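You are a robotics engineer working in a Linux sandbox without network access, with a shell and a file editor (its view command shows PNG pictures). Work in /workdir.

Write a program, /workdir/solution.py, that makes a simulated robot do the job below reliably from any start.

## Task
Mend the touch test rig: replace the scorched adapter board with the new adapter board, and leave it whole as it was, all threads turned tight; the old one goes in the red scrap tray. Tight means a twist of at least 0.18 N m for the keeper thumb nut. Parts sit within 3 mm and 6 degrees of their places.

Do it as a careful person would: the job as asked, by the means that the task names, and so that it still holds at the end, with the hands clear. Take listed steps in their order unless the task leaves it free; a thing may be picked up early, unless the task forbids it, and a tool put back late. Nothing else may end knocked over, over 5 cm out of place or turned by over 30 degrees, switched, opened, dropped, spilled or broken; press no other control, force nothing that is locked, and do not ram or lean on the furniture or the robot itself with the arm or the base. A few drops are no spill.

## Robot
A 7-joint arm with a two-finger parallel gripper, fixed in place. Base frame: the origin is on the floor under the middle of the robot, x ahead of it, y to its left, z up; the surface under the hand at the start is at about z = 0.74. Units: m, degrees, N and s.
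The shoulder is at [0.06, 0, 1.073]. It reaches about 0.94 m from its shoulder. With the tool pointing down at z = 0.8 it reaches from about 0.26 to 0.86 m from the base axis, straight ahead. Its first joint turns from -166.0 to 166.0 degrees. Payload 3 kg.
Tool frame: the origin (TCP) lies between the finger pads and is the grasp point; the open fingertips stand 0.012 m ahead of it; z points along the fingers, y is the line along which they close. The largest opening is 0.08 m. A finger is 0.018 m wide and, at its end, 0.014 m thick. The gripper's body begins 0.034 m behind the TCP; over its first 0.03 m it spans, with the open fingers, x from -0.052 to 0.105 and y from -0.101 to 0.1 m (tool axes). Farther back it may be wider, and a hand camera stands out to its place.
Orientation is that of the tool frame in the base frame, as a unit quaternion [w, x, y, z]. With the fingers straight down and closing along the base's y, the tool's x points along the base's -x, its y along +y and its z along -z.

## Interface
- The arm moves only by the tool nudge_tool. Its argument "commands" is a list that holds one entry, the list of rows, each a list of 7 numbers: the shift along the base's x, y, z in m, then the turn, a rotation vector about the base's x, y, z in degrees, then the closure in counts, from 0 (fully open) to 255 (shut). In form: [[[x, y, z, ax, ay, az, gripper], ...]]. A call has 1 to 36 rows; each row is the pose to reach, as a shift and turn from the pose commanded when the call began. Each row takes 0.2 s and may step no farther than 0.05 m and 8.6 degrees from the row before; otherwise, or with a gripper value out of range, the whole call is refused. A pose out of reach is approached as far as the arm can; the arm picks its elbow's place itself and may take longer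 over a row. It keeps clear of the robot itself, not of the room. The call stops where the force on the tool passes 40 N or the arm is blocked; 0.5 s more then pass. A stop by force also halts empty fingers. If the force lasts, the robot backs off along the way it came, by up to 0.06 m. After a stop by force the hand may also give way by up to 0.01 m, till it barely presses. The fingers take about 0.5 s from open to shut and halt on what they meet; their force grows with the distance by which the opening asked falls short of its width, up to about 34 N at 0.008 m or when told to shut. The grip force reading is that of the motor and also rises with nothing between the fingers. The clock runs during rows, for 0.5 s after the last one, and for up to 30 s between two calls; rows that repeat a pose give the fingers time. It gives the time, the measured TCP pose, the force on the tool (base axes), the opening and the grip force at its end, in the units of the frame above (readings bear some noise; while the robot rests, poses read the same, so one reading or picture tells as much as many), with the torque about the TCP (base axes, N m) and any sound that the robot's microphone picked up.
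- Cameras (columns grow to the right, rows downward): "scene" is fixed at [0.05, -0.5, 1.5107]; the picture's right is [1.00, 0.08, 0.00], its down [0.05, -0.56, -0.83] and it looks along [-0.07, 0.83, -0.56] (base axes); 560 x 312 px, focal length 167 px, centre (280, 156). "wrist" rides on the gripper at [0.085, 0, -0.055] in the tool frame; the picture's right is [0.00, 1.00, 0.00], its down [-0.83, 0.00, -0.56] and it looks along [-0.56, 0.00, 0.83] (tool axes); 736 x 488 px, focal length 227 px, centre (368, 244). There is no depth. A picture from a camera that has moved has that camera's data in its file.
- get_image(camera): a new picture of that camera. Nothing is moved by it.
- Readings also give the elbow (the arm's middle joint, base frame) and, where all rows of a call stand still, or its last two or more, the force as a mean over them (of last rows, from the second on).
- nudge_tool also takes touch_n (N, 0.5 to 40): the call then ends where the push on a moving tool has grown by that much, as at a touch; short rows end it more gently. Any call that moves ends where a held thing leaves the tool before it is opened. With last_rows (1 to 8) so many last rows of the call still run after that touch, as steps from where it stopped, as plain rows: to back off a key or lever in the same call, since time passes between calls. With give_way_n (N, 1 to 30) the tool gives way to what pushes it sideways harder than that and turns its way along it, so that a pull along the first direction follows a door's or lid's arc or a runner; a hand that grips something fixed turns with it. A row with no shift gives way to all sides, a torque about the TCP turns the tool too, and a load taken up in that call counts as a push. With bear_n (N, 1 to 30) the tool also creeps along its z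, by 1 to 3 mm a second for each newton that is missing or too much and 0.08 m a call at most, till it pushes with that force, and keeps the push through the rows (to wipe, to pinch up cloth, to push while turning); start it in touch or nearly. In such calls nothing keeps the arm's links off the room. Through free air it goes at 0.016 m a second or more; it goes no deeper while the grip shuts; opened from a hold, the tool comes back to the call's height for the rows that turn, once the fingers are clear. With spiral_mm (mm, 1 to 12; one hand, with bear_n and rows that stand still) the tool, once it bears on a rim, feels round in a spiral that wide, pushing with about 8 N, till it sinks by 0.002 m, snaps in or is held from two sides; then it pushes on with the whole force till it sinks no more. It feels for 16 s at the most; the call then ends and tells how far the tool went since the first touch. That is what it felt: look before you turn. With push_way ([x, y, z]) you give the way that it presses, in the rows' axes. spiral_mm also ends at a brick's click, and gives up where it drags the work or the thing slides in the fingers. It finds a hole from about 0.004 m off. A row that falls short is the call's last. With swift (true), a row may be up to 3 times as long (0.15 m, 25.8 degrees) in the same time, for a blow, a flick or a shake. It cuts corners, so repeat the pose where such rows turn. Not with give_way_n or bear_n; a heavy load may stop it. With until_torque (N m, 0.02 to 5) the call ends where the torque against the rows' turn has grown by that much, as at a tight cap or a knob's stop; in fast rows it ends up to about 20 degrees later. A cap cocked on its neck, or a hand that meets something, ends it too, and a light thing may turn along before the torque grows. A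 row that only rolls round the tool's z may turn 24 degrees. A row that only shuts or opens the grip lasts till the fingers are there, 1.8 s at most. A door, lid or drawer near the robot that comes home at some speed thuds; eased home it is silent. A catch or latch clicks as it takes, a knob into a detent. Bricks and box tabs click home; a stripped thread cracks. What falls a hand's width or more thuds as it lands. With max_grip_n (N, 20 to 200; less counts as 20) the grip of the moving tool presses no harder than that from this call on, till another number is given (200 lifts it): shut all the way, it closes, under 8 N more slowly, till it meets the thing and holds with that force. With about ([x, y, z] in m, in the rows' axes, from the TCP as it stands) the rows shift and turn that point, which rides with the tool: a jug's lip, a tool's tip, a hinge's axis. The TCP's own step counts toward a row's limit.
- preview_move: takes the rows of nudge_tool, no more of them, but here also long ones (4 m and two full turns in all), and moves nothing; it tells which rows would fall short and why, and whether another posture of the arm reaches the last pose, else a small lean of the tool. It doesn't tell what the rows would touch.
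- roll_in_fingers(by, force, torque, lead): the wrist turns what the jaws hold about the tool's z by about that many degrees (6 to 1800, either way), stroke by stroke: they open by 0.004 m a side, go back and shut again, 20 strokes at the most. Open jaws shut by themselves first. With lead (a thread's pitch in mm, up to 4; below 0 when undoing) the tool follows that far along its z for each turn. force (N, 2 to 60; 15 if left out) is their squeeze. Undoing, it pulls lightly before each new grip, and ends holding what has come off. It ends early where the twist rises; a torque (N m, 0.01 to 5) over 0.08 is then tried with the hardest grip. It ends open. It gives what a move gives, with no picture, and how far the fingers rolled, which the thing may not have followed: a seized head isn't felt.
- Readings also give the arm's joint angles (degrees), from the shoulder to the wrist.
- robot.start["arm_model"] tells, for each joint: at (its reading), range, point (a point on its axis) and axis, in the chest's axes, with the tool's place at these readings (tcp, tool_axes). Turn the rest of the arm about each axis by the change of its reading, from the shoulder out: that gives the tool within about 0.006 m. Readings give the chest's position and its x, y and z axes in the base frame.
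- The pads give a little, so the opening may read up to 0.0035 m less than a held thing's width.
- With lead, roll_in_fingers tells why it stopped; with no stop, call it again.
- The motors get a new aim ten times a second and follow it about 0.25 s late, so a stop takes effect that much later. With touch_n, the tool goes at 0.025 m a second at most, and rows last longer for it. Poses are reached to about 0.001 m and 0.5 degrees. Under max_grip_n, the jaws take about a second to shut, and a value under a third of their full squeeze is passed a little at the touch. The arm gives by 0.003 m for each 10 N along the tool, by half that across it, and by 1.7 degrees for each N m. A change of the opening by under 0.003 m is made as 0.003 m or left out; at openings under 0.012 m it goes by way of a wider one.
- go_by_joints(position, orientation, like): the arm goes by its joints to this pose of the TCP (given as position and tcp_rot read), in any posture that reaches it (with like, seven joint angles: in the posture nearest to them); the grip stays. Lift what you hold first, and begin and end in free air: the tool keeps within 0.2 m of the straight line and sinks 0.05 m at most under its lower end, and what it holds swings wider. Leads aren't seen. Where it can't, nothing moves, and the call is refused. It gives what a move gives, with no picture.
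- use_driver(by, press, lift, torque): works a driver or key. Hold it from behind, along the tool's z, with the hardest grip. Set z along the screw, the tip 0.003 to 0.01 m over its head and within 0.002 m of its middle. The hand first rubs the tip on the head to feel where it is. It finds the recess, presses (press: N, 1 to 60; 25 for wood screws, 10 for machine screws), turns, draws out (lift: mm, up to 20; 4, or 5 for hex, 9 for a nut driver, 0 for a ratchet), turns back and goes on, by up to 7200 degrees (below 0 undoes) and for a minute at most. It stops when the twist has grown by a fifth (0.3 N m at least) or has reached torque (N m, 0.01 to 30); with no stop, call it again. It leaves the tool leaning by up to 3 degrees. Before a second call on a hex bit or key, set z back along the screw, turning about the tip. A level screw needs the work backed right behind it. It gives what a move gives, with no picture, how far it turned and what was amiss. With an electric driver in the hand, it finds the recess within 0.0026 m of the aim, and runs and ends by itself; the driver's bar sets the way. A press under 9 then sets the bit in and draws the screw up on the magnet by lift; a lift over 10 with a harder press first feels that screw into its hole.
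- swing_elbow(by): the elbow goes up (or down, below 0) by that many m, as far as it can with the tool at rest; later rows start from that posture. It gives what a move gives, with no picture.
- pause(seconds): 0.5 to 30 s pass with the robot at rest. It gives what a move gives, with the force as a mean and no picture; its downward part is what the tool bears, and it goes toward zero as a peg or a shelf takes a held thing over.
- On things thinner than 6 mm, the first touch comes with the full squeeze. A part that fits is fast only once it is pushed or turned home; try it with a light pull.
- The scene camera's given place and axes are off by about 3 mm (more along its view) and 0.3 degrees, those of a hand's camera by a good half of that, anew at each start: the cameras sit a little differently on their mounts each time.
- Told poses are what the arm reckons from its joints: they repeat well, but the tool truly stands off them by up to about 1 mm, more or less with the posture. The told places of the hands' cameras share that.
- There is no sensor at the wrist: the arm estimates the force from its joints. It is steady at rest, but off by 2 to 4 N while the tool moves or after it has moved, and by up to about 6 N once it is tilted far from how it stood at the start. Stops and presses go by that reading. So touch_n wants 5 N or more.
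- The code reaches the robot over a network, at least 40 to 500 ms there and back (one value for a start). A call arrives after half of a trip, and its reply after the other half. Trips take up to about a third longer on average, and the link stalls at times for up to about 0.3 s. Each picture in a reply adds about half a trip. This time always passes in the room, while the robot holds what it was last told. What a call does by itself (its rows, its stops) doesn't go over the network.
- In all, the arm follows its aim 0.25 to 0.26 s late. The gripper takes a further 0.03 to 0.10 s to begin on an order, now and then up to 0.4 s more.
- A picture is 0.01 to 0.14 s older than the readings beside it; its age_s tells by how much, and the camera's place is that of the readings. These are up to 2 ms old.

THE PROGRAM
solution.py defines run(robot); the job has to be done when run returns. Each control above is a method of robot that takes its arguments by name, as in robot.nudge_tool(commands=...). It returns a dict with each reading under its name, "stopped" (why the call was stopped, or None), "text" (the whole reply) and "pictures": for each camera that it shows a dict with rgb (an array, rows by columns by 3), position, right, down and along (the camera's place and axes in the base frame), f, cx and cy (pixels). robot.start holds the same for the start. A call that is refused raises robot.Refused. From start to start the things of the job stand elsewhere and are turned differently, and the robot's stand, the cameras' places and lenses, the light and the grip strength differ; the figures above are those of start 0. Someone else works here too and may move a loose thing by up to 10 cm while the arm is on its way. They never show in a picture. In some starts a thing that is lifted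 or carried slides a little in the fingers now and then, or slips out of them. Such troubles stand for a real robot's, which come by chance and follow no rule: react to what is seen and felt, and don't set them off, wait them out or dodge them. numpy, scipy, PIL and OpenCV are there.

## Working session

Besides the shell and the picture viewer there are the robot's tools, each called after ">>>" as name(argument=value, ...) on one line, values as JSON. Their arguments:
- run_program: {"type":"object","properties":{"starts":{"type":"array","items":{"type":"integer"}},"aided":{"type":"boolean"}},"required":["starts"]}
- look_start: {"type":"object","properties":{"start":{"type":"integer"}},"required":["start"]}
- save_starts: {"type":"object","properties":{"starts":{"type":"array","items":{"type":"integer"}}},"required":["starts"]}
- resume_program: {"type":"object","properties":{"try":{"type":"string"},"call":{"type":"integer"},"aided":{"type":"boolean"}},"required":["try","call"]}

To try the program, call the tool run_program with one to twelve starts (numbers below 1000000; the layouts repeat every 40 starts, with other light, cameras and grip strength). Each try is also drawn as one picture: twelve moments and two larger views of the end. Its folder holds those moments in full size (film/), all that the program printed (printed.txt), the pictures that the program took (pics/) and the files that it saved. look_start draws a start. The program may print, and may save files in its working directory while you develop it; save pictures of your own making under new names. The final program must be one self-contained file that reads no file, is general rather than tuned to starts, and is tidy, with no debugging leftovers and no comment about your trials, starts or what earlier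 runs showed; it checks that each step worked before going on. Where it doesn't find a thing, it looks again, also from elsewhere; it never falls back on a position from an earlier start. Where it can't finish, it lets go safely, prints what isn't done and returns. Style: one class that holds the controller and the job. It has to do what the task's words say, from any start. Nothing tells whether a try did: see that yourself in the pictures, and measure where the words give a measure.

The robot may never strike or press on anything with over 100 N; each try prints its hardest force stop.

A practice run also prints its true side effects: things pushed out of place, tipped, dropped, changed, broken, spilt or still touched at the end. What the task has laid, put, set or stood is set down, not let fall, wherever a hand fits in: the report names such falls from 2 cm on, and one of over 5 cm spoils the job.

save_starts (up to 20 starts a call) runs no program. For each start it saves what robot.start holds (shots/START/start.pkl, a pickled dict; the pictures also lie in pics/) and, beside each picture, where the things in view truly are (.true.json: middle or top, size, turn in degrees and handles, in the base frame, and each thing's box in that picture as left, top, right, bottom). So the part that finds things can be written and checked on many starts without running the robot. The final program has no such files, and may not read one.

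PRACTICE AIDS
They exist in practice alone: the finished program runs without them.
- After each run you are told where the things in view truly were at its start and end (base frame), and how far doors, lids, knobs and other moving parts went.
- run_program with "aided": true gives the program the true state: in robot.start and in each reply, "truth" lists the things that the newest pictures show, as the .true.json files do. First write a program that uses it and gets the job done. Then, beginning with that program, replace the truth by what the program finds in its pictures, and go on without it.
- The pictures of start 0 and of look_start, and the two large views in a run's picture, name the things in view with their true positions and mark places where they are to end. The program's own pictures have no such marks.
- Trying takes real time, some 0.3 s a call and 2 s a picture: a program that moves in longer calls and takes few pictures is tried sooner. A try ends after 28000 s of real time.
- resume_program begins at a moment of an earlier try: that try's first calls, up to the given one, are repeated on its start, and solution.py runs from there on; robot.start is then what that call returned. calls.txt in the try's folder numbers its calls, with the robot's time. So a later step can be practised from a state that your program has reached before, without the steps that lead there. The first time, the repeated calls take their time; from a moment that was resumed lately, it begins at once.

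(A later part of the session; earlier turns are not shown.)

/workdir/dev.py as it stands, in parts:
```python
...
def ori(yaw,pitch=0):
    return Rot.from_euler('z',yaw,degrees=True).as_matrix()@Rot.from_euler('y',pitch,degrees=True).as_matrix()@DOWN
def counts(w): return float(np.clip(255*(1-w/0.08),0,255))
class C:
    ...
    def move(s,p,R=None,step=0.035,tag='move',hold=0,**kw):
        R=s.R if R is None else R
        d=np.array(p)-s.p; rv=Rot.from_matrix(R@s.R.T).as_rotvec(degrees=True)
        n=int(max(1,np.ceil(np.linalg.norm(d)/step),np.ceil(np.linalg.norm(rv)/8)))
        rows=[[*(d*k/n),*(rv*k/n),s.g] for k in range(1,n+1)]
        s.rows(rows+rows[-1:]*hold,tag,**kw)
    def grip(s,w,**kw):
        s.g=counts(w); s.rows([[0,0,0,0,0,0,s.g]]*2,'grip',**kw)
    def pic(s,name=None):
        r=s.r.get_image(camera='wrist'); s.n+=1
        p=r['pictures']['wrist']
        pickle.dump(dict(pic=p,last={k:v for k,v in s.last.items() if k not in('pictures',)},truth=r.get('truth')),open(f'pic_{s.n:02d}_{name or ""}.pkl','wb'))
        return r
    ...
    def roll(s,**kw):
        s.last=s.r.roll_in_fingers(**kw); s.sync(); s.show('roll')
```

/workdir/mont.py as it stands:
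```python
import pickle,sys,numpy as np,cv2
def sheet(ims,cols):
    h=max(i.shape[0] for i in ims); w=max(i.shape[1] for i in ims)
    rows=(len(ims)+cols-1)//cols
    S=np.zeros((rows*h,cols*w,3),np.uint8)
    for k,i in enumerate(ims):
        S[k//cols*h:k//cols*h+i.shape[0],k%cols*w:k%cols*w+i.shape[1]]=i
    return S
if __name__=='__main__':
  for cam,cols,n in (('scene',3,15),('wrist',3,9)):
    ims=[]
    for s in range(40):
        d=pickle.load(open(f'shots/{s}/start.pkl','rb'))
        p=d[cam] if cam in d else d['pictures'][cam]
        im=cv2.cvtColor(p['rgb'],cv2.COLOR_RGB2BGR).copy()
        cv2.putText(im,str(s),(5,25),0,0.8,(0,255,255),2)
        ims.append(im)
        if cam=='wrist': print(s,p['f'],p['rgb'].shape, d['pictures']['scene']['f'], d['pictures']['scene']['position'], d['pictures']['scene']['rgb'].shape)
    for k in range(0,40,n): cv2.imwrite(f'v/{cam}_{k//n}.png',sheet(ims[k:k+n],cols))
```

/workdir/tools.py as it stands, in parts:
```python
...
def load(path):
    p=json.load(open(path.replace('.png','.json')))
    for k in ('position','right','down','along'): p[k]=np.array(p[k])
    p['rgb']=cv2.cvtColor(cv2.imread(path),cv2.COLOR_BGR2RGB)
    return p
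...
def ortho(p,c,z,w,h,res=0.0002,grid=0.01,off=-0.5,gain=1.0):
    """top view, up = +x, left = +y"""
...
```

```bash
cd /workdir; grep -v "^     {" runs/005_start0/printed.txt | cut -c1-260; cat >> tools.py <<'E'
import pickle
def pk(run):
    return {os.path.basename(f)[4:-4]:pickle.load(open(f,'rb')) for f in sorted(glob.glob(f'runs/{run}/pic_*.pkl'))}
def crop(p,box=(218,110,518,400),z=2,gain=1.4,label=None):
    im=cv2.resize(p['rgb'][box[1]:box[3],box[0]:box[2],::-1],None,fx=z,fy=z,interpolation=cv2.INTER_CUBIC)
    im=np.clip(im*gain,0,255).astype(np.uint8)
    if label: cv2.putText(im,label,(5,20),0,0.6,(0,255,255),2)
    return im
E
python3 -c "
from tools import *
P=pk('005_start0')
cv2.imwrite('v/a.png',sheet([crop(v['pic'],label=k) for k,v in P.items() if k[:2] in ('03','04','05','07','09','10','11','13','14')],3))
"
```

```text
move       t=3.6 p=[0.6638, 0.0846, 0.9503] e=[0.1 0.1 0.1] F=[0.8, 1.3, -1.0] T=[0.01, 0.2, 0.1] w=0.08 gf=0.2 j7=1.2  
move       t=5.2 p=[0.6646, 0.0852, 0.8708] e=[ 0.  0. -0.] F=[-1.6, 0.9, 2.2] T=[0.1, -0.18, -0.02] w=0.08 gf=0.1 j7=-1.2  
grip       t=6.7 p=[0.6642, 0.0853, 0.8705] e=[ 0.1  0.  -0. ] F=[-1.7, 1.0, 1.8] T=[0.07, -0.2, -0.05] w=0.055 gf=0.1 j7=-1.2  ['mean force: [-1.69, 0.99, 1.86]']
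move       t=9.1 p=[0.6642, 0.085, 0.8268] e=[ 0.1  0.  -0. ] F=[0.6, 0.4, -0.1] T=[0.2, 0.01, -0.08] w=0.055 gf=0.0 j7=-2.6  
grip       t=10.7 p=[0.664, 0.0859, 0.8268] e=[ 0.1  0.  -0. ] F=[0.3, 3.0, 0.0] T=[0.23, -0.09, -0.11] w=0.0354 gf=34.5 j7=-2.6  ['mean force: [0.38, 2.09, -0.04]']
move       t=12.6 p=[0.664, 0.0848, 0.8346] e=[ 0.1  0.  -0. ] F=[1.1, 1.3, -2.0] T=[-0.14, 0.12, -0.08] w=0.0354 gf=33.9 j7=-2.4  ['heard: pop']
move       t=14.5 p=[0.6635, 0.0848, 0.8897] e=[ 0.1  0.  -0. ] F=[0.1, 0.3, -1.9] T=[0.11, 0.08, -0.14] w=0.0354 gf=34.4 j7=-0.3  
move       t=16.8 p=[0.4796, 0.0854, 0.8906] e=[ 0.1  0.  -0. ] F=[-0.7, 0.4, -2.2] T=[0.05, -0.13, 0.01] w=0.0354 gf=34.1 j7=11.8  
move       t=18.8 p=[0.4802, 0.0852, 0.8003] e=[ 0.  0. -0.] F=[0.4, -0.4, -0.2] T=[0.12, 0.0, -0.03] w=0.0354 gf=33.6 j7=-1.1  
move       t=20.9 p=[0.4799, 0.0845, 0.7908] e=[ 0.1  0.  -0. ] F=[-1.8, 0.5, 3.0] T=[-0.02, -0.07, -0.06] w=0.0354 gf=34.2 j7=-2.4 stopped in row 7: the force on the tool changed by as much as was asked; the commanded pose now lies on the row's line, as far a
grip       t=22.2 p=[0.4799, 0.0845, 0.7908] e=[ 0.1  0.  -0. ] F=[-1.0, 0.3, 0.4] T=[0.13, -0.12, -0.06] w=0.0605 gf=0.1 j7=-2.4  ['mean force: [-1.0, 0.21, 0.52]']
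move       t=23.5 p=[0.4796, 0.085, 0.8699] e=[ 0.  0. -0.] F=[-0.1, 1.2, -2.0] T=[-0.13, -0.05, 0.13] w=0.0605 gf=0.1 j7=9.6  
move       t=25.7 p=[0.6645, 0.0858, 0.8707] e=[ 0.   0.2 -0. ] F=[-1.1, -0.7, -1.9] T=[0.23, -0.02, 0.15] w=0.0605 gf=0.1 j7=-1.1  
grip       t=26.9 p=[0.664, 0.0859, 0.8705] e=[ 0.   0.1 -0. ] F=[-1.4, -1.0, -1.9] T=[0.23, -0.03, 0.12] w=0.08 gf=0.1 j7=-1.1  ['mean force: [-1.28, -1.06, -1.88]']
move       t=28.3 p=[0.6643, 0.0851, 0.8306] e=[ 0.   0.1 -0. ] F=[0.0, -1.9, -0.1] T=[0.23, -0.05, 0.01] w=0.08 gf=0.0 j7=-3.3  
move       t=30.9 p=[0.6644, 0.0862, 0.8298] e=[60.   0.1 -0.1] F=[-0.8, 0.5, -1.6] T=[0.1, -0.06, -0.02] w=0.08 gf=0.1 j7=-55.9  
move       t=34.8 p=[0.6643, 0.0847, 0.8306] e=[-60.7  -0.1   0.1] F=[-0.7, -0.3, -1.7] T=[0.19, -0.01, 0.07] w=0.08 gf=0.0 j7=50.6  
move       t=37.4 p=[0.6641, 0.0612, 0.83] e=[-0.1  0.1 -0.3] F=[-0.4, -0.6, -2.1] T=[0.3, 0.04, 0.02] w=0.08 gf=0.1 j7=-4.8  
grip       t=38.9 p=[0.6642, 0.0612, 0.8301] e=[-0.3  0.  -0.2] F=[-0.2, -0.3, -2.3] T=[0.25, 0.07, 0.0] w=0.04 gf=0.1 j7=-4.6  ['mean force: [-0.25, -0.28, -2.29]']
move       t=41.0 p=[0.6644, 0.0613, 0.8053] e=[-0.3  0.  -0.2] F=[0.3, -0.6, -2.1] T=[0.16, 0.03, -0.03] w=0.04 gf=0.0 j7=-5.3  
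grip       t=42.6 p=[0.6642, 0.0618, 0.8053] e=[-0.3  0.  -0.2] F=[0.5, 1.0, -2.2] T=[0.28, 0.07, -0.05] w=0.0253 gf=33.7 j7=-5.4  ['mean force: [0.63, 0.42, -2.04]']
roll       t=53.5 p=[0.6631, 0.062, 0.806] e=[180.    0.    0.3] F=[-0.1, 1.6, -0.6] T=[-0.07, -0.03, 0.12] w=0.0394 gf=0.1 j7=-161.2  ['mean force: [-0.15, 1.47, -0.61]', 'fingers rolled: -180.0', 'strokes: 2']
roll       t=86.1 p=[0.6637, 0.062, 0.8076] e=[-1.794e+02 -1.000e-01  1.000e-01] F=[-0.3, 0.3, -2.0] T=[0.24, 0.03, -0.12] w=0.0402 gf=0.0 j7=-157.4  ['mean force: [-0.31, 0.18, -2.08]', 'fingers rolled: -360.0', 'strokes: 3']
```

View /workdir/v/a.png

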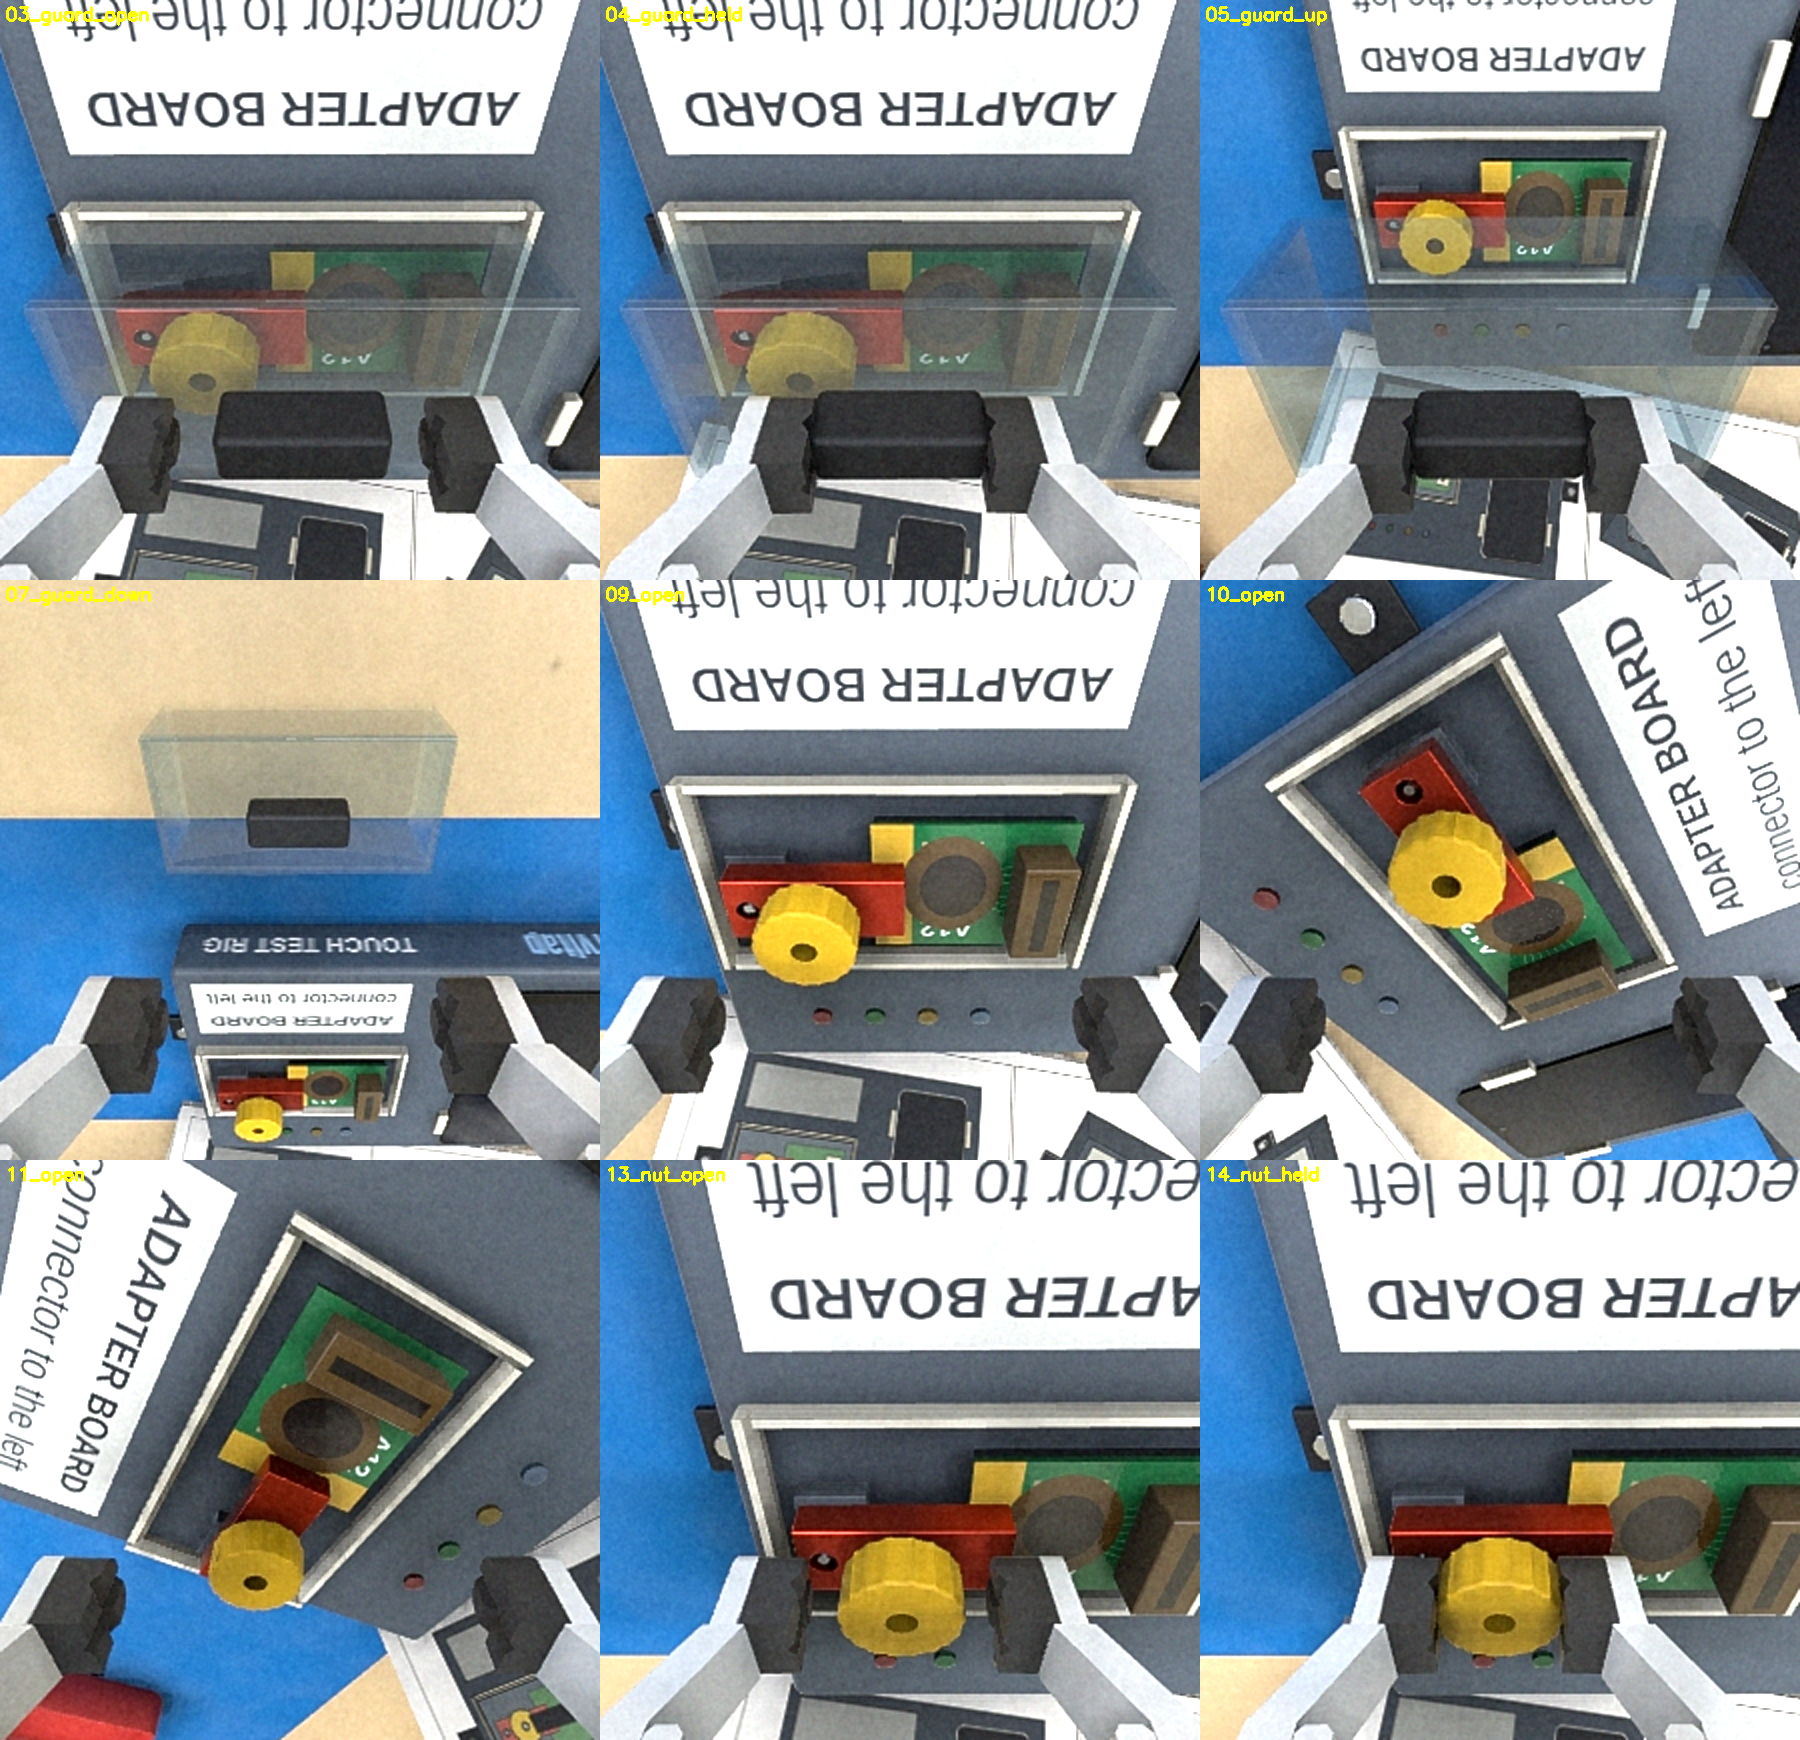

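```bash
cd /workdir; tail -8 runs/005_start0/calls.txt; cat > solution.py <<'E'
import sys; sys.path.insert(0,'/workdir')
from dev import *
def nut(c,r):
    for x in r['truth']:
        if 'nut' in x['name']: print('     ',x)
def run(robot):
    c=C(robot,counts(0.04))
    for k in range(8):
        c.roll(by=-360,force=30,lead=-1.0); nut(c,c.pic('nut_r'))
        if c.last['grip_width']<0.03: break
    print(c.last['text'])
E
```

```text
32 41.0 s nudge_tool
33 41.2 s get_image
34 42.6 s nudge_tool
35 42.7 s get_image
36 53.5 s roll_in_fingers
37 53.7 s get_image
38 86.1 s roll_in_fingers
39 86.3 s get_image
```

>>> resume_program(try="005_start0", call=38, aided=true)

```text
start 0: the program ran to its end; ended at 233 s after 10 calls; force stops 0; side effects: rig nut is still touched; picture: runs/006_start0/film.png
truly, at the start (base frame, m): new adapter board middle [0.606, 0.488, 0.749], turned -41.0 degrees; keeper bar middle [0.664, 0.062, 0.786], turned -90.0 degrees; keeper thumb nut middle [0.664, 0.061, 0.798], turned -90.0 degrees; clear guard middle [0.664, 0.085, 0.802], turned -90.0 degrees; scorched adapter board middle [0.664, 0.105, 0.785], turned -90.0 degrees; red scrap tray top [0.654, -0.2, 0.744], turned -90.0 degrees
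truly, at the end (base frame, m): keeper bar middle [0.664, 0.062, 0.786], turned -90.0 degrees; keeper thumb nut middle [0.664, 0.061, 0.81], turned -37.0 degrees; clear guard middle [0.48, 0.084, 0.765], turned -90.0 degrees; scorched adapter board middle [0.664, 0.105, 0.785], turned -90.0 degrees; red scrap tray top [0.654, -0.2, 0.744], turned -90.0 degrees; test rig leaflet middle [0.912, 0.165, 0.873], turned -107.0 degrees; red scrap tray middle [0.654, -0.2, 0.752], turned -90.0 degrees
roll       t=117.9 p=[0.6636, 0.062, 0.8092] e=[-179.     0.     0.5] F=[-1.6, 0.7, -0.3] T=[0.15, -0.14, -0.12] w=0.0392 gf=0.1 j7=-155.8  ['mean force: [-1.67, 0.62, -0.38]', 'fingers rolled: -360.0', 'strokes: 3']
      {'name': 'keeper thumb nut', 'centre': [0.664, 0.061, 0.801], 'size': [0.026, 0.026, 0.015], 'yaw': 92.0, 'tilt': 0, 'foot_top_z': [0.793, 0.808]}
roll       t=150.2 p=[0.6637, 0.0618, 0.8107] e=[-1.79e+02  1.00e-01  3.00e-01] F=[-1.3, 0.0, -2.1] T=[0.14, 0.0, -0.01] w=0.0392 gf=0.1 j7=-154.5  ['mean force: [-1.29, -0.11, -2.15]', 'fingers rolled: -360.0', 'strokes: 3']
      {'name': 'keeper thumb nut', 'centre': [0.664, 0.061, 0.802], 'size': [0.026, 0.026, 0.015], 'yaw': 91.0, 'tilt': 0, 'foot_top_z': [0.794, 0.809]}
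roll       t=182.5 p=[0.6629, 0.0619, 0.8123] e=[-178.7    0.3   -0.2] F=[-2.0, 0.0, -2.0] T=[0.09, -0.29, -0.06] w=0.0392 gf=0.1 j7=-153.9  ['mean force: [-2.1, -0.01, -2.03]', 'fingers rolled: -360.0', 'strokes: 3']
      {'name': 'keeper thumb nut', 'centre': [0.664, 0.061, 0.803], 'size': [0.026, 0.026, 0.015], 'yaw': 92.0, 'tilt': 0, 'foot_top_z': [0.795, 0.81]}
roll       t=215.4 p=[0.6635, 0.0619, 0.8137] e=[-178.1    0.2   -0.9] F=[0.5, -1.0, -0.9] T=[0.22, 0.01, -0.1] w=0.0392 gf=0.0 j7=-153.7  ['mean force: [0.52, -1.09, -0.84]', 'fingers rolled: -360.0', 'strokes: 3']
      {'name': 'keeper thumb nut', 'centre': [0.664, 0.061, 0.804], 'size': [0.026, 0.026, 0.015], 'yaw': 92.0, 'tilt': 0, 'foot_top_z': [0.796, 0.811]}
roll       t=232.9 p=[0.6638, 0.0621, 0.8196] e=[-127.8    0.2   -1.2] F=[-0.7, 0.1, -2.4] T=[0.2, -0.05, -0.08] w=0.0253 gf=29.6 j7=-199.0 it has come off its thread and is still held ['fingers rolled: -230.0', 'strokes: 2', 'stopped: it has come off its thread and is still held']
      {'name': 'keeper thumb nut', 'centre': [0.664, 0.061, 0.81], 'size': [0.026, 0.026, 0.015], 'yaw': -37.0, 'tilt': 1, 'foot_top_z': [0.802, 0.817]}
clock: 232.9
position: [0.6638, 0.0621, 0.8196]
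tcp_rot: [0.009, 0.898, 0.44, -0.006]
ft_force: [-0.7, 0.1, -2.4]
ft_torque: [0.2, -0.05, -0.08]
grip_width: 0.0253
gripper_force: 29.6
joint angles: [-34.3, 41.8, 41.9, 111.6, -42.4, 43.5, -199.0]
elbow: [0.303, -0.0987, 1.2681]
chest position: [0.0001, 0.0001, 1.0729]
chest axes: [[1.0, 0.0, 0.0], [0.0, 1.0, 0.0], [0.0, 0.0, 1.0]]
fingers rolled: -230.0
strokes: 2
stopped: it has come off its thread and is still held
```

```bash
cd /workdir; tail -3 runs/006_start0/calls.txt; cat > solution.py <<'E'
import sys; sys.path.insert(0,'/workdir')
from dev import *
def tr(r,key):
    for x in r['truth']:
        if key in x['name']: print('     ',x)
def run(robot):
    c=C(robot,255)
    c.move([0.664,0.061,0.86],step=0.01)
    c.move([0.664,0.061,0.86],ori(120)); c.move([0.664,0.061,0.86],ori(0)); tr(c.pic('nut_up'),'nut')
    c.move([0.664,0.061,0.83],ori(0)); tr(c.pic('nut_up'),'nut')
    c.move([0.664,0.061,0.86]);
    c.move([0.56,-0.08,0.86]); c.move([0.56,-0.08,0.765],step=0.02)
    c.move([0.56,-0.08,0.748],step=0.002,touch_n=6); c.grip(0.045)
    c.move([0.56,-0.08,0.80]); tr(c.pic('nut_down'),'nut')
    c.move([0.56,-0.08,0.86]); c.grip(0.07)
    c.move([0.664,0.062,0.86]); 
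    for y in (-60,60,0):
        c.move([0.664,0.062,0.82],ori(y)); c.pic('bar')
    c.move([0.664,0.062,0.82],ori(90)); c.grip(0.034); c.pic('bar90')
    c.move([0.664,0.062,0.7955],step=0.004,touch_n=8); c.pic('bar_open')
    c.grip(0); c.pic('bar_held')
    c.move([0.664,0.062,0.81],step=0.002); tr(c.pic('bar_up'),'bar')
    c.move([0.664,0.062,0.86]); tr(c.pic('bar_up'),'bar')
    c.move([0.64,-0.08,0.86]); c.move([0.64,-0.08,0.765],step=0.02)
    c.move([0.64,-0.08,0.748],step=0.002,touch_n=6); c.grip(0.04)
    c.move([0.64,-0.08,0.80]); tr(c.pic('bar_down'),'bar')
    c.move([0.64,-0.08,0.86]); c.grip(0.07)
    c.move([0.664,0.10,0.86],ori(0)); 
    for y in (0,60,-60,-90):
        c.move([0.664,0.10,0.82],ori(y)); c.pic('board')
E
```

```text
46 215.6 s get_image
47 232.9 s roll_in_fingers
48 233.1 s get_image
```

>>> resume_program(try="006_start0", call=47, aided=true)

```text
start 0: the program ran to its end; ended at 302 s after 50 calls; force stops 0; side effects: none; picture: runs/007_start0/film.png
truly, at the start (base frame, m): new adapter board middle [0.606, 0.488, 0.749], turned -41.0 degrees; keeper bar middle [0.664, 0.062, 0.786], turned -90.0 degrees; keeper thumb nut middle [0.664, 0.061, 0.798], turned -90.0 degrees; clear guard middle [0.664, 0.085, 0.802], turned -90.0 degrees; scorched adapter board middle [0.664, 0.105, 0.785], turned -90.0 degrees; red scrap tray top [0.654, -0.2, 0.744], turned -90.0 degrees
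truly, at the end (base frame, m): new adapter board middle [0.606, 0.488, 0.749], turned -41.0 degrees; keeper bar middle [0.64, -0.081, 0.744], turned -89.0 degrees; keeper thumb nut middle [0.56, -0.081, 0.747], turned 91.0 degrees; clear guard middle [0.48, 0.084, 0.765], turned -90.0 degrees; scorched adapter board middle [0.664, 0.105, 0.785], turned -90.0 degrees; red scrap tray top [0.654, -0.2, 0.744], turned -90.0 degrees; test rig leaflet middle [0.912, 0.165, 0.873], turned -107.0 degrees; red scrap tray middle [0.654, -0.2, 0.752], turned -90.0 degrees
, 0.801], 'size': [0.049, 0.02, 0.009], 'yaw': -89.0, 'tilt': 0, 'foot_top_z': [0.796, 0.805]}
move       t=278.1 p=[0.6634, 0.0624, 0.8598] e=[90.2  0.2  0.2] F=[-0.9, 1.0, -2.7] T=[0.08, -0.11, 0.0] w=0.0195 gf=33.8 j7=-73.0  
      {'name': 'keeper bar', 'centre': [0.664, 0.062, 0.851], 'size': [0.049, 0.02, 0.009], 'yaw': -89.0, 'tilt': 0, 'foot_top_z': [0.846, 0.855]}
move       t=280.1 p=[0.6403, -0.0798, 0.8601] e=[90.3  0.1  0.2] F=[0.3, 1.4, -1.6] T=[-0.02, 0.06, 0.11] w=0.0195 gf=33.8 j7=-88.1  
move       t=281.8 p=[0.64, -0.0796, 0.7649] e=[90.3  0.1  0.2] F=[-0.4, 1.4, -1.8] T=[-0.04, -0.37, -0.05] w=0.0195 gf=33.8 j7=-83.2  
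move       t=284.4 p=[0.6399, -0.0805, 0.7536] e=[90.3  0.1  0.1] F=[-0.7, 0.3, -1.2] T=[0.1, -0.18, -0.02] w=0.0195 gf=34.3 j7=-82.8 stopped in row 9: the force on the tool changed by as much as was asked; the commanded pose now lies on the row's line, as far along as the tool got ["stopped in row 9: the force on the tool changed by as much as was asked; the commanded pose now lies on the row's line, as far along as the tool got"]
grip       t=285.6 p=[0.6399, -0.0805, 0.7535] e=[90.3  0.1  0.2] F=[-0.3, 0.3, -2.1] T=[0.1, -0.18, -0.02] w=0.0397 gf=0.1 j7=-82.8  ['mean force: [-0.34, 0.23, -1.95]']
move       t=286.7 p=[0.6396, -0.0789, 0.7999] e=[90.3  0.1  0.1] F=[-1.9, -0.3, -1.4] T=[0.18, -0.1, -0.09] w=0.0397 gf=0.1 j7=-84.5  
      {'name': 'keeper bar', 'centre': [0.64, -0.081, 0.744], 'size': [0.049, 0.02, 0.009], 'yaw': -89.0, 'tilt': 0, 'foot_top_z': [0.74, 0.749]}
move       t=288.1 p=[0.6396, -0.0789, 0.86] e=[90.3  0.1  0.1] F=[0.4, -0.9, -0.4] T=[0.23, 0.03, 0.14] w=0.0397 gf=0.1 j7=-87.3  
grip       t=289.4 p=[0.6397, -0.079, 0.8599] e=[90.3  0.1  0.1] F=[0.4, -0.9, -0.2] T=[0.23, 0.03, 0.14] w=0.0696 gf=0.0 j7=-87.3  ['mean force: [0.49, -0.91, -0.32]']
move       t=292.4 p=[0.6643, 0.1006, 0.8601] e=[-0.6  0.1 -0.1] F=[-1.3, -0.6, -1.1] T=[0.38, -0.28, -0.05] w=0.0696 gf=0.0 j7=14.3  
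move       t=293.5 p=[0.664, 0.1005, 0.82] e=[-0.3  0.1 -0.1] F=[-0.9, -1.0, -0.2] T=[0.25, -0.08, 0.11] w=0.0696 gf=0.0 j7=14.6  
move       t=296.2 p=[0.664, 0.1009, 0.8198] e=[60.  0. -0.] F=[-0.7, 0.6, 0.6] T=[0.26, 0.0, -0.06] w=0.0696 gf=0.2 j7=-38.7  
move       t=300.2 p=[0.6637, 0.1004, 0.82] e=[-60.4   0.2   0.1] F=[-1.4, -1.5, -1.5] T=[0.32, -0.18, 0.02] w=0.0696 gf=0.0 j7=67.7  
move       t=301.9 p=[0.6635, 0.1012, 0.82] e=[-90.2   0.   -0. ] F=[0.4, 1.0, -2.8] T=[0.04, -0.02, -0.01] w=0.0696 gf=0.1 j7=94.2
```

```bash
cd /workdir; head -32 runs/007_start0/printed.txt | cut -c1-190; python3 -c "
from tools import *
P=pk('007_start0'); print(list(P))
cv2.imwrite('v/a.png',sheet([crop(v['pic'],box=(238,160,498,380),z=2.2,label=k) for k,v in P.items() if k[:2] in ('02','03','04','06','07','08','09','10','12','13','15','16')],3))
"
```

```text
move       t=234.6 p=[0.6648, 0.0608, 0.8598] e=[-127.8    0.2   -1.2] F=[1.0, -1.8, -1.6] T=[0.25, 0.03, -0.05] w=0.0253 gf=29.6 j7=-201.4  
move       t=238.3 p=[0.6647, 0.0613, 0.86] e=[ 1.203e+02  1.000e-01 -2.000e-01] F=[-0.6, -1.4, -0.2] T=[0.27, -0.12, -0.08] w=0.0253 gf=30.6 j7=-101.1  
move       t=242.0 p=[0.6639, 0.0613, 0.8597] e=[ 0.3  0.2 -0. ] F=[-0.6, 1.0, -0.2] T=[0.14, -0.05, 0.15] w=0.0253 gf=30.0 j7=7.9  
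      {'name': 'keeper thumb nut', 'centre': [0.664, 0.061, 0.85], 'size': [0.026, 0.026, 0.015], 'yaw': 91.0, 'tilt': 1, 'foot_top_z': [0.843, 0.858]}
move       t=243.2 p=[0.6641, 0.0615, 0.83] e=[-0.1  0.1  0. ] F=[-1.3, 2.9, -0.3] T=[-0.15, -0.17, 0.03] w=0.0253 gf=29.7 j7=8.5  
      {'name': 'keeper thumb nut', 'centre': [0.664, 0.06, 0.82], 'size': [0.026, 0.026, 0.015], 'yaw': 91.0, 'tilt': 1, 'foot_top_z': [0.812, 0.828]}
move       t=244.3 p=[0.6637, 0.0615, 0.8601] e=[-0.1  0.2  0. ] F=[-1.3, 1.3, -1.9] T=[0.18, 0.02, -0.04] w=0.0253 gf=29.6 j7=8.2  
move       t=246.2 p=[0.5603, -0.079, 0.86] e=[-0.1  0.1  0. ] F=[0.0, 0.7, -0.9] T=[0.12, 0.04, 0.06] w=0.0253 gf=29.6 j7=-8.4  
move       t=247.9 p=[0.5604, -0.0796, 0.7653] e=[-0.1  0.1  0. ] F=[-0.9, -0.4, -1.5] T=[0.16, -0.1, -0.03] w=0.0253 gf=29.9 j7=-7.9  
move       t=249.7 p=[0.5604, -0.0799, 0.7574] e=[-0.1  0.2  0. ] F=[-2.7, 0.5, -0.6] T=[0.13, -0.28, -0.01] w=0.0253 gf=30.1 j7=-7.8 stopped in row 6: the force on the tool changed by as mu
grip       t=251.0 p=[0.5604, -0.0799, 0.7574] e=[-0.1  0.2  0. ] F=[-2.7, 0.5, -0.6] T=[0.13, -0.28, -0.02] w=0.0451 gf=0.0 j7=-7.8  ['mean force: [-2.71, 0.42, -0.57]']
move       t=252.1 p=[0.5595, -0.0795, 0.7995] e=[-0.1  0.2  0. ] F=[-0.9, 0.5, -0.8] T=[0.24, -0.2, -0.05] w=0.0451 gf=0.0 j7=-8.0  
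      {'name': 'keeper thumb nut', 'centre': [0.56, -0.081, 0.747], 'size': [0.026, 0.026, 0.015], 'yaw': 91.0, 'tilt': 0, 'foot_top_z': [0.74, 0.755]}
move       t=253.5 p=[0.5595, -0.0791, 0.8597] e=[-0.1  0.1  0. ] F=[-2.2, -0.2, -2.8] T=[0.18, -0.17, -0.02] w=0.0451 gf=0.1 j7=-8.4  
grip       t=254.7 p=[0.5594, -0.0791, 0.8598] e=[-0.1  0.2  0. ] F=[-2.2, -0.3, -2.7] T=[0.18, -0.17, -0.04] w=0.0702 gf=0.0 j7=-8.4  ['mean force: [-2.1, -0.29, -2.59]']
move       t=256.8 p=[0.6638, 0.0625, 0.8596] e=[ 0.   0.2 -0.1] F=[-0.5, -1.0, -1.6] T=[0.37, -0.18, -0.11] w=0.0702 gf=0.1 j7=8.2  
move       t=259.2 p=[0.6643, 0.0617, 0.82] e=[-60.1  -0.3  -0. ] F=[-1.3, 1.2, -1.7] T=[0.04, 0.0, 0.13] w=0.0702 gf=0.1 j7=61.8  
move       t=263.1 p=[0.6642, 0.0625, 0.8201] e=[60.2  0.  -0. ] F=[-0.7, -1.4, -2.2] T=[0.37, -0.2, 0.11] w=0.0702 gf=0.1 j7=-44.4  
move       t=265.7 p=[0.664, 0.0625, 0.8197] e=[-0.1 -0.3 -0. ] F=[-0.3, -0.7, 0.0] T=[0.24, 0.08, 0.06] w=0.0702 gf=0.3 j7=8.7  
move       t=269.1 p=[0.6634, 0.0621, 0.8198] e=[90.4  0.3  0.3] F=[0.1, -2.9, -0.9] T=[0.45, 0.02, -0.04] w=0.0702 gf=0.0 j7=-71.6  
grip       t=270.3 p=[0.6637, 0.0624, 0.8202] e=[90.3  0.1  0.2] F=[0.5, -3.0, -1.4] T=[0.44, 0.11, -0.16] w=0.0342 gf=0.1 j7=-71.4  ['mean force: [0.5, -2.89, -1.49]']
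move       t=272.7 p=[0.6638, 0.0622, 0.7954] e=[90.3  0.1  0.2] F=[0.0, -0.9, -0.9] T=[0.11, -0.08, 0.07] w=0.0342 gf=0.0 j7=-70.5  
grip       t=274.2 p=[0.6637, 0.0621, 0.7953] e=[90.3  0.1  0.2] F=[0.1, -0.7, -0.6] T=[0.09, -0.07, 0.07] w=0.0195 gf=34.0 j7=-70.5  ['mean force: [0.04, -0.84, -0.73]']
move       t=276.8 p=[0.6636, 0.0619, 0.8098] e=[90.3  0.1  0.2] F=[1.1, -0.1, -1.1] T=[0.23, 0.08, -0.07] w=0.0195 gf=33.8 j7=-71.0  
      {'name': 'keeper bar', 'centre': [0.664, 0.061, 0.801], 'size': [0.049, 0.02, 0.009], 'yaw': -89.0, 'tilt': 0, 'foot_top_z': [0.796, 0.805]}
move       t=278.1 p=[0.6634, 0.0624, 0.8598] e=[90.2  0.2  0.2] F=[-0.9, 1.0, -2.7] T=[0.08, -0.11, 0.0] w=0.0195 gf=33.8 j7=-73.0  
      {'name': 'keeper bar', 'centre': [0.664, 0.062, 0.851], 'size': [0.049, 0.02, 0.009], 'yaw': -89.0, 'tilt': 0, 'foot_top_z': [0.846, 0.855]}
move       t=280.1 p=[0.6403, -0.0798, 0.8601] e=[90.3  0.1  0.2] F=[0.3, 1.4, -1.6] T=[-0.02, 0.06, 0.11] w=0.0195 gf=33.8 j7=-88.1  
move       t=281.8 p=[0.64, -0.0796, 0.7649] e=[90.3  0.1  0.2] F=[-0.4, 1.4, -1.8] T=[-0.04, -0.37, -0.05] w=0.0195 gf=33.8 j7=-83.2  
move       t=284.4 p=[0.6399, -0.0805, 0.7536] e=[90.3  0.1  0.1] F=[-0.7, 0.3, -1.2] T=[0.1, -0.18, -0.02] w=0.0195 gf=34.3 j7=-82.8 stopped in row 9: the force on the tool changed by as mu
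grip       t=285.6 p=[0.6399, -0.0805, 0.7535] e=[90.3  0.1  0.2] F=[-0.3, 0.3, -2.1] T=[0.1, -0.18, -0.02] w=0.0397 gf=0.1 j7=-82.8  ['mean force: [-0.34, 0.23, -1.95]']
move       t=286.7 p=[0.6396, -0.0789, 0.7999] e=[90.3  0.1  0.1] F=[-1.9, -0.3, -1.4] T=[0.18, -0.1, -0.09] w=0.0397 gf=0.1 j7=-84.5  
['01_nut_up', '02_nut_up', '03_nut_down', '04_bar', '05_bar', '06_bar', '07_bar90', '08_bar_open', '09_bar_held', '10_bar_up', '11_bar_up', '12_bar_down', '13_board', '14_board', '15_board', '16_board']
```

View /workdir/v/a.png

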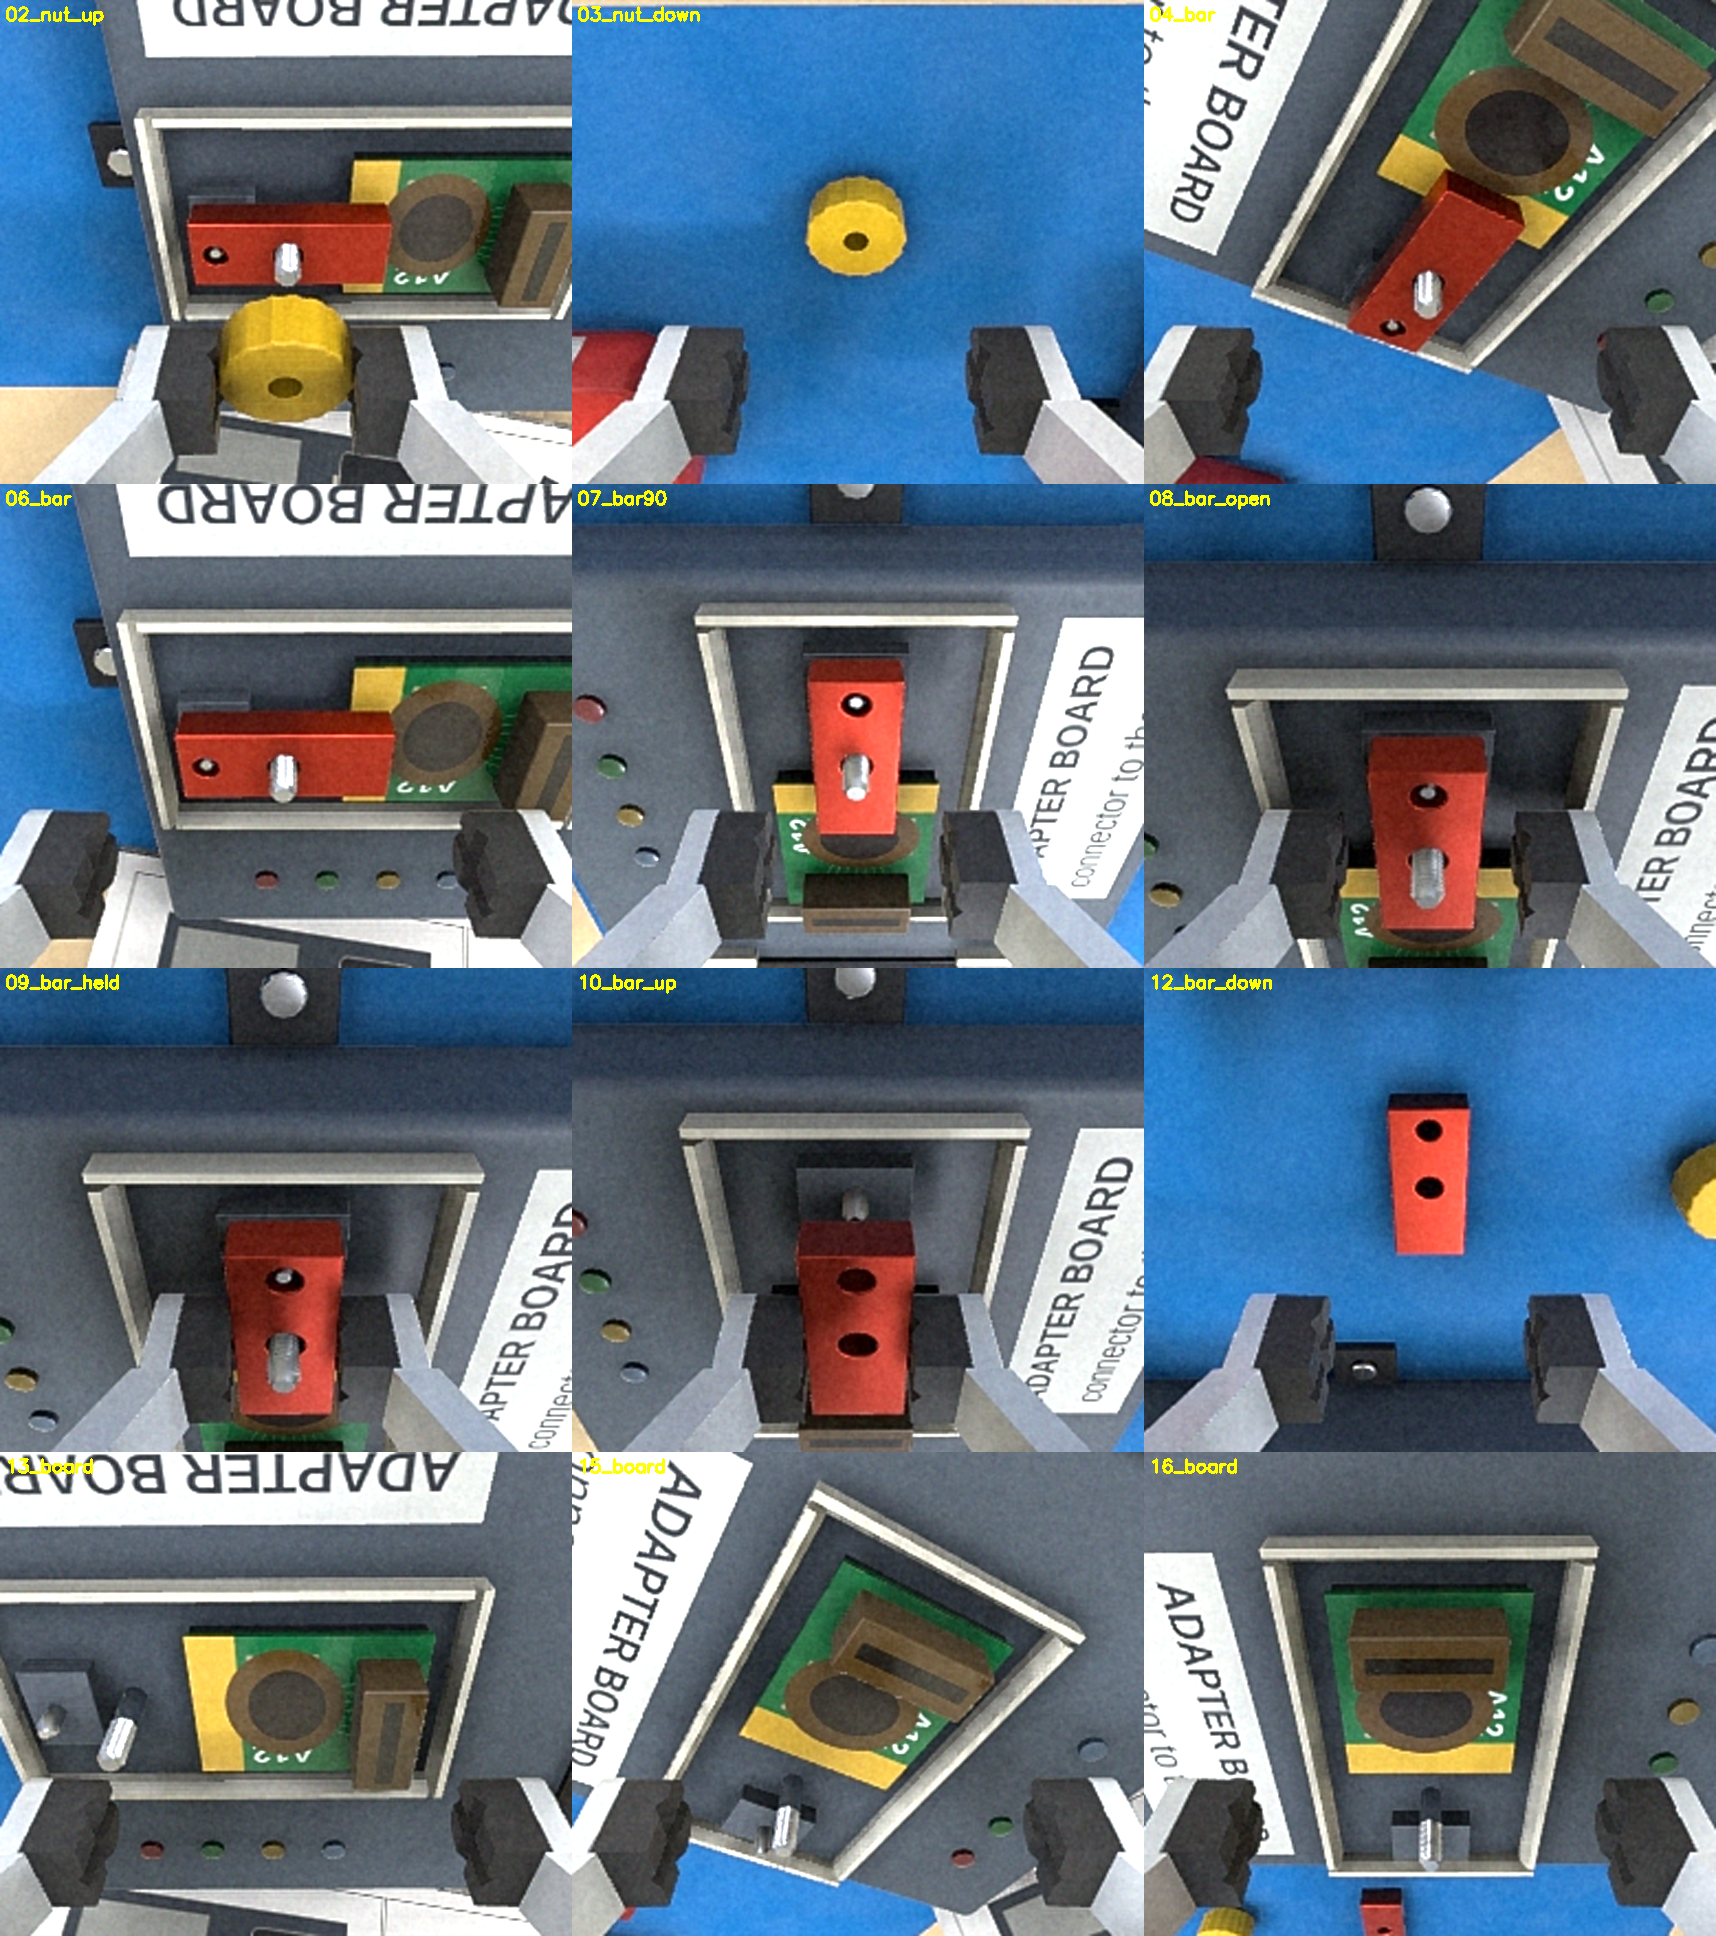

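```bash
cd /workdir; tail -2 runs/007_start0/calls.txt; python3 -c "
from tools import *
P=pk('007_start0')
ims=[ortho(P[k]['pic'],(0.664,0.105),z,0.08,0.06,0.00015,gain=1.5) for z in (0.794,0.782) for k in ('13_board','14_board','16_board')]
cv2.imwrite('v/a.png',sheet(ims,3))
"
cat > solution.py <<'E'
import sys; sys.path.insert(0,'/workdir')
from dev import *
def tr(r,key):
    for x in r['truth']:
        if key in x['name']: print('     ',x)
def run(robot):
    c=C(robot,counts(0.07))
    c.move([0.664,0.124,0.83],ori(0)); c.grip(0.026); c.pic('old')
    c.move([0.664,0.124,0.7965],step=0.004,touch_n=8); c.pic('old_open')
    c.grip(0); c.pic('old_held')
    c.move([0.664,0.124,0.81],step=0.002); tr(c.pic('old_up'),'scorched')
    c.move([0.664,0.124,0.86]); tr(c.pic('old_up'),'scorched')
    c.move([0.654,-0.181,0.86]); c.pic('tray'); c.move([0.654,-0.181,0.78],step=0.02)
    c.move([0.654,-0.181,0.755],step=0.002,touch_n=6); c.grip(0.026)
    c.move([0.654,-0.181,0.82]); tr(c.pic('old_down'),'scorched')
    c.move([0.654,-0.181,0.86]); c.grip(0.07)
    c.move([0.664,0.10,0.86],ori(0)); 
    for y in (-90,-45,0,45,90):
        c.move([0.664,0.09,0.815],ori(y)); c.pic('bare')
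    c.move([0.664,0.09,0.87],ori(0))
E
```

```text
96 301.9 s nudge_tool
97 302.1 s get_image
```

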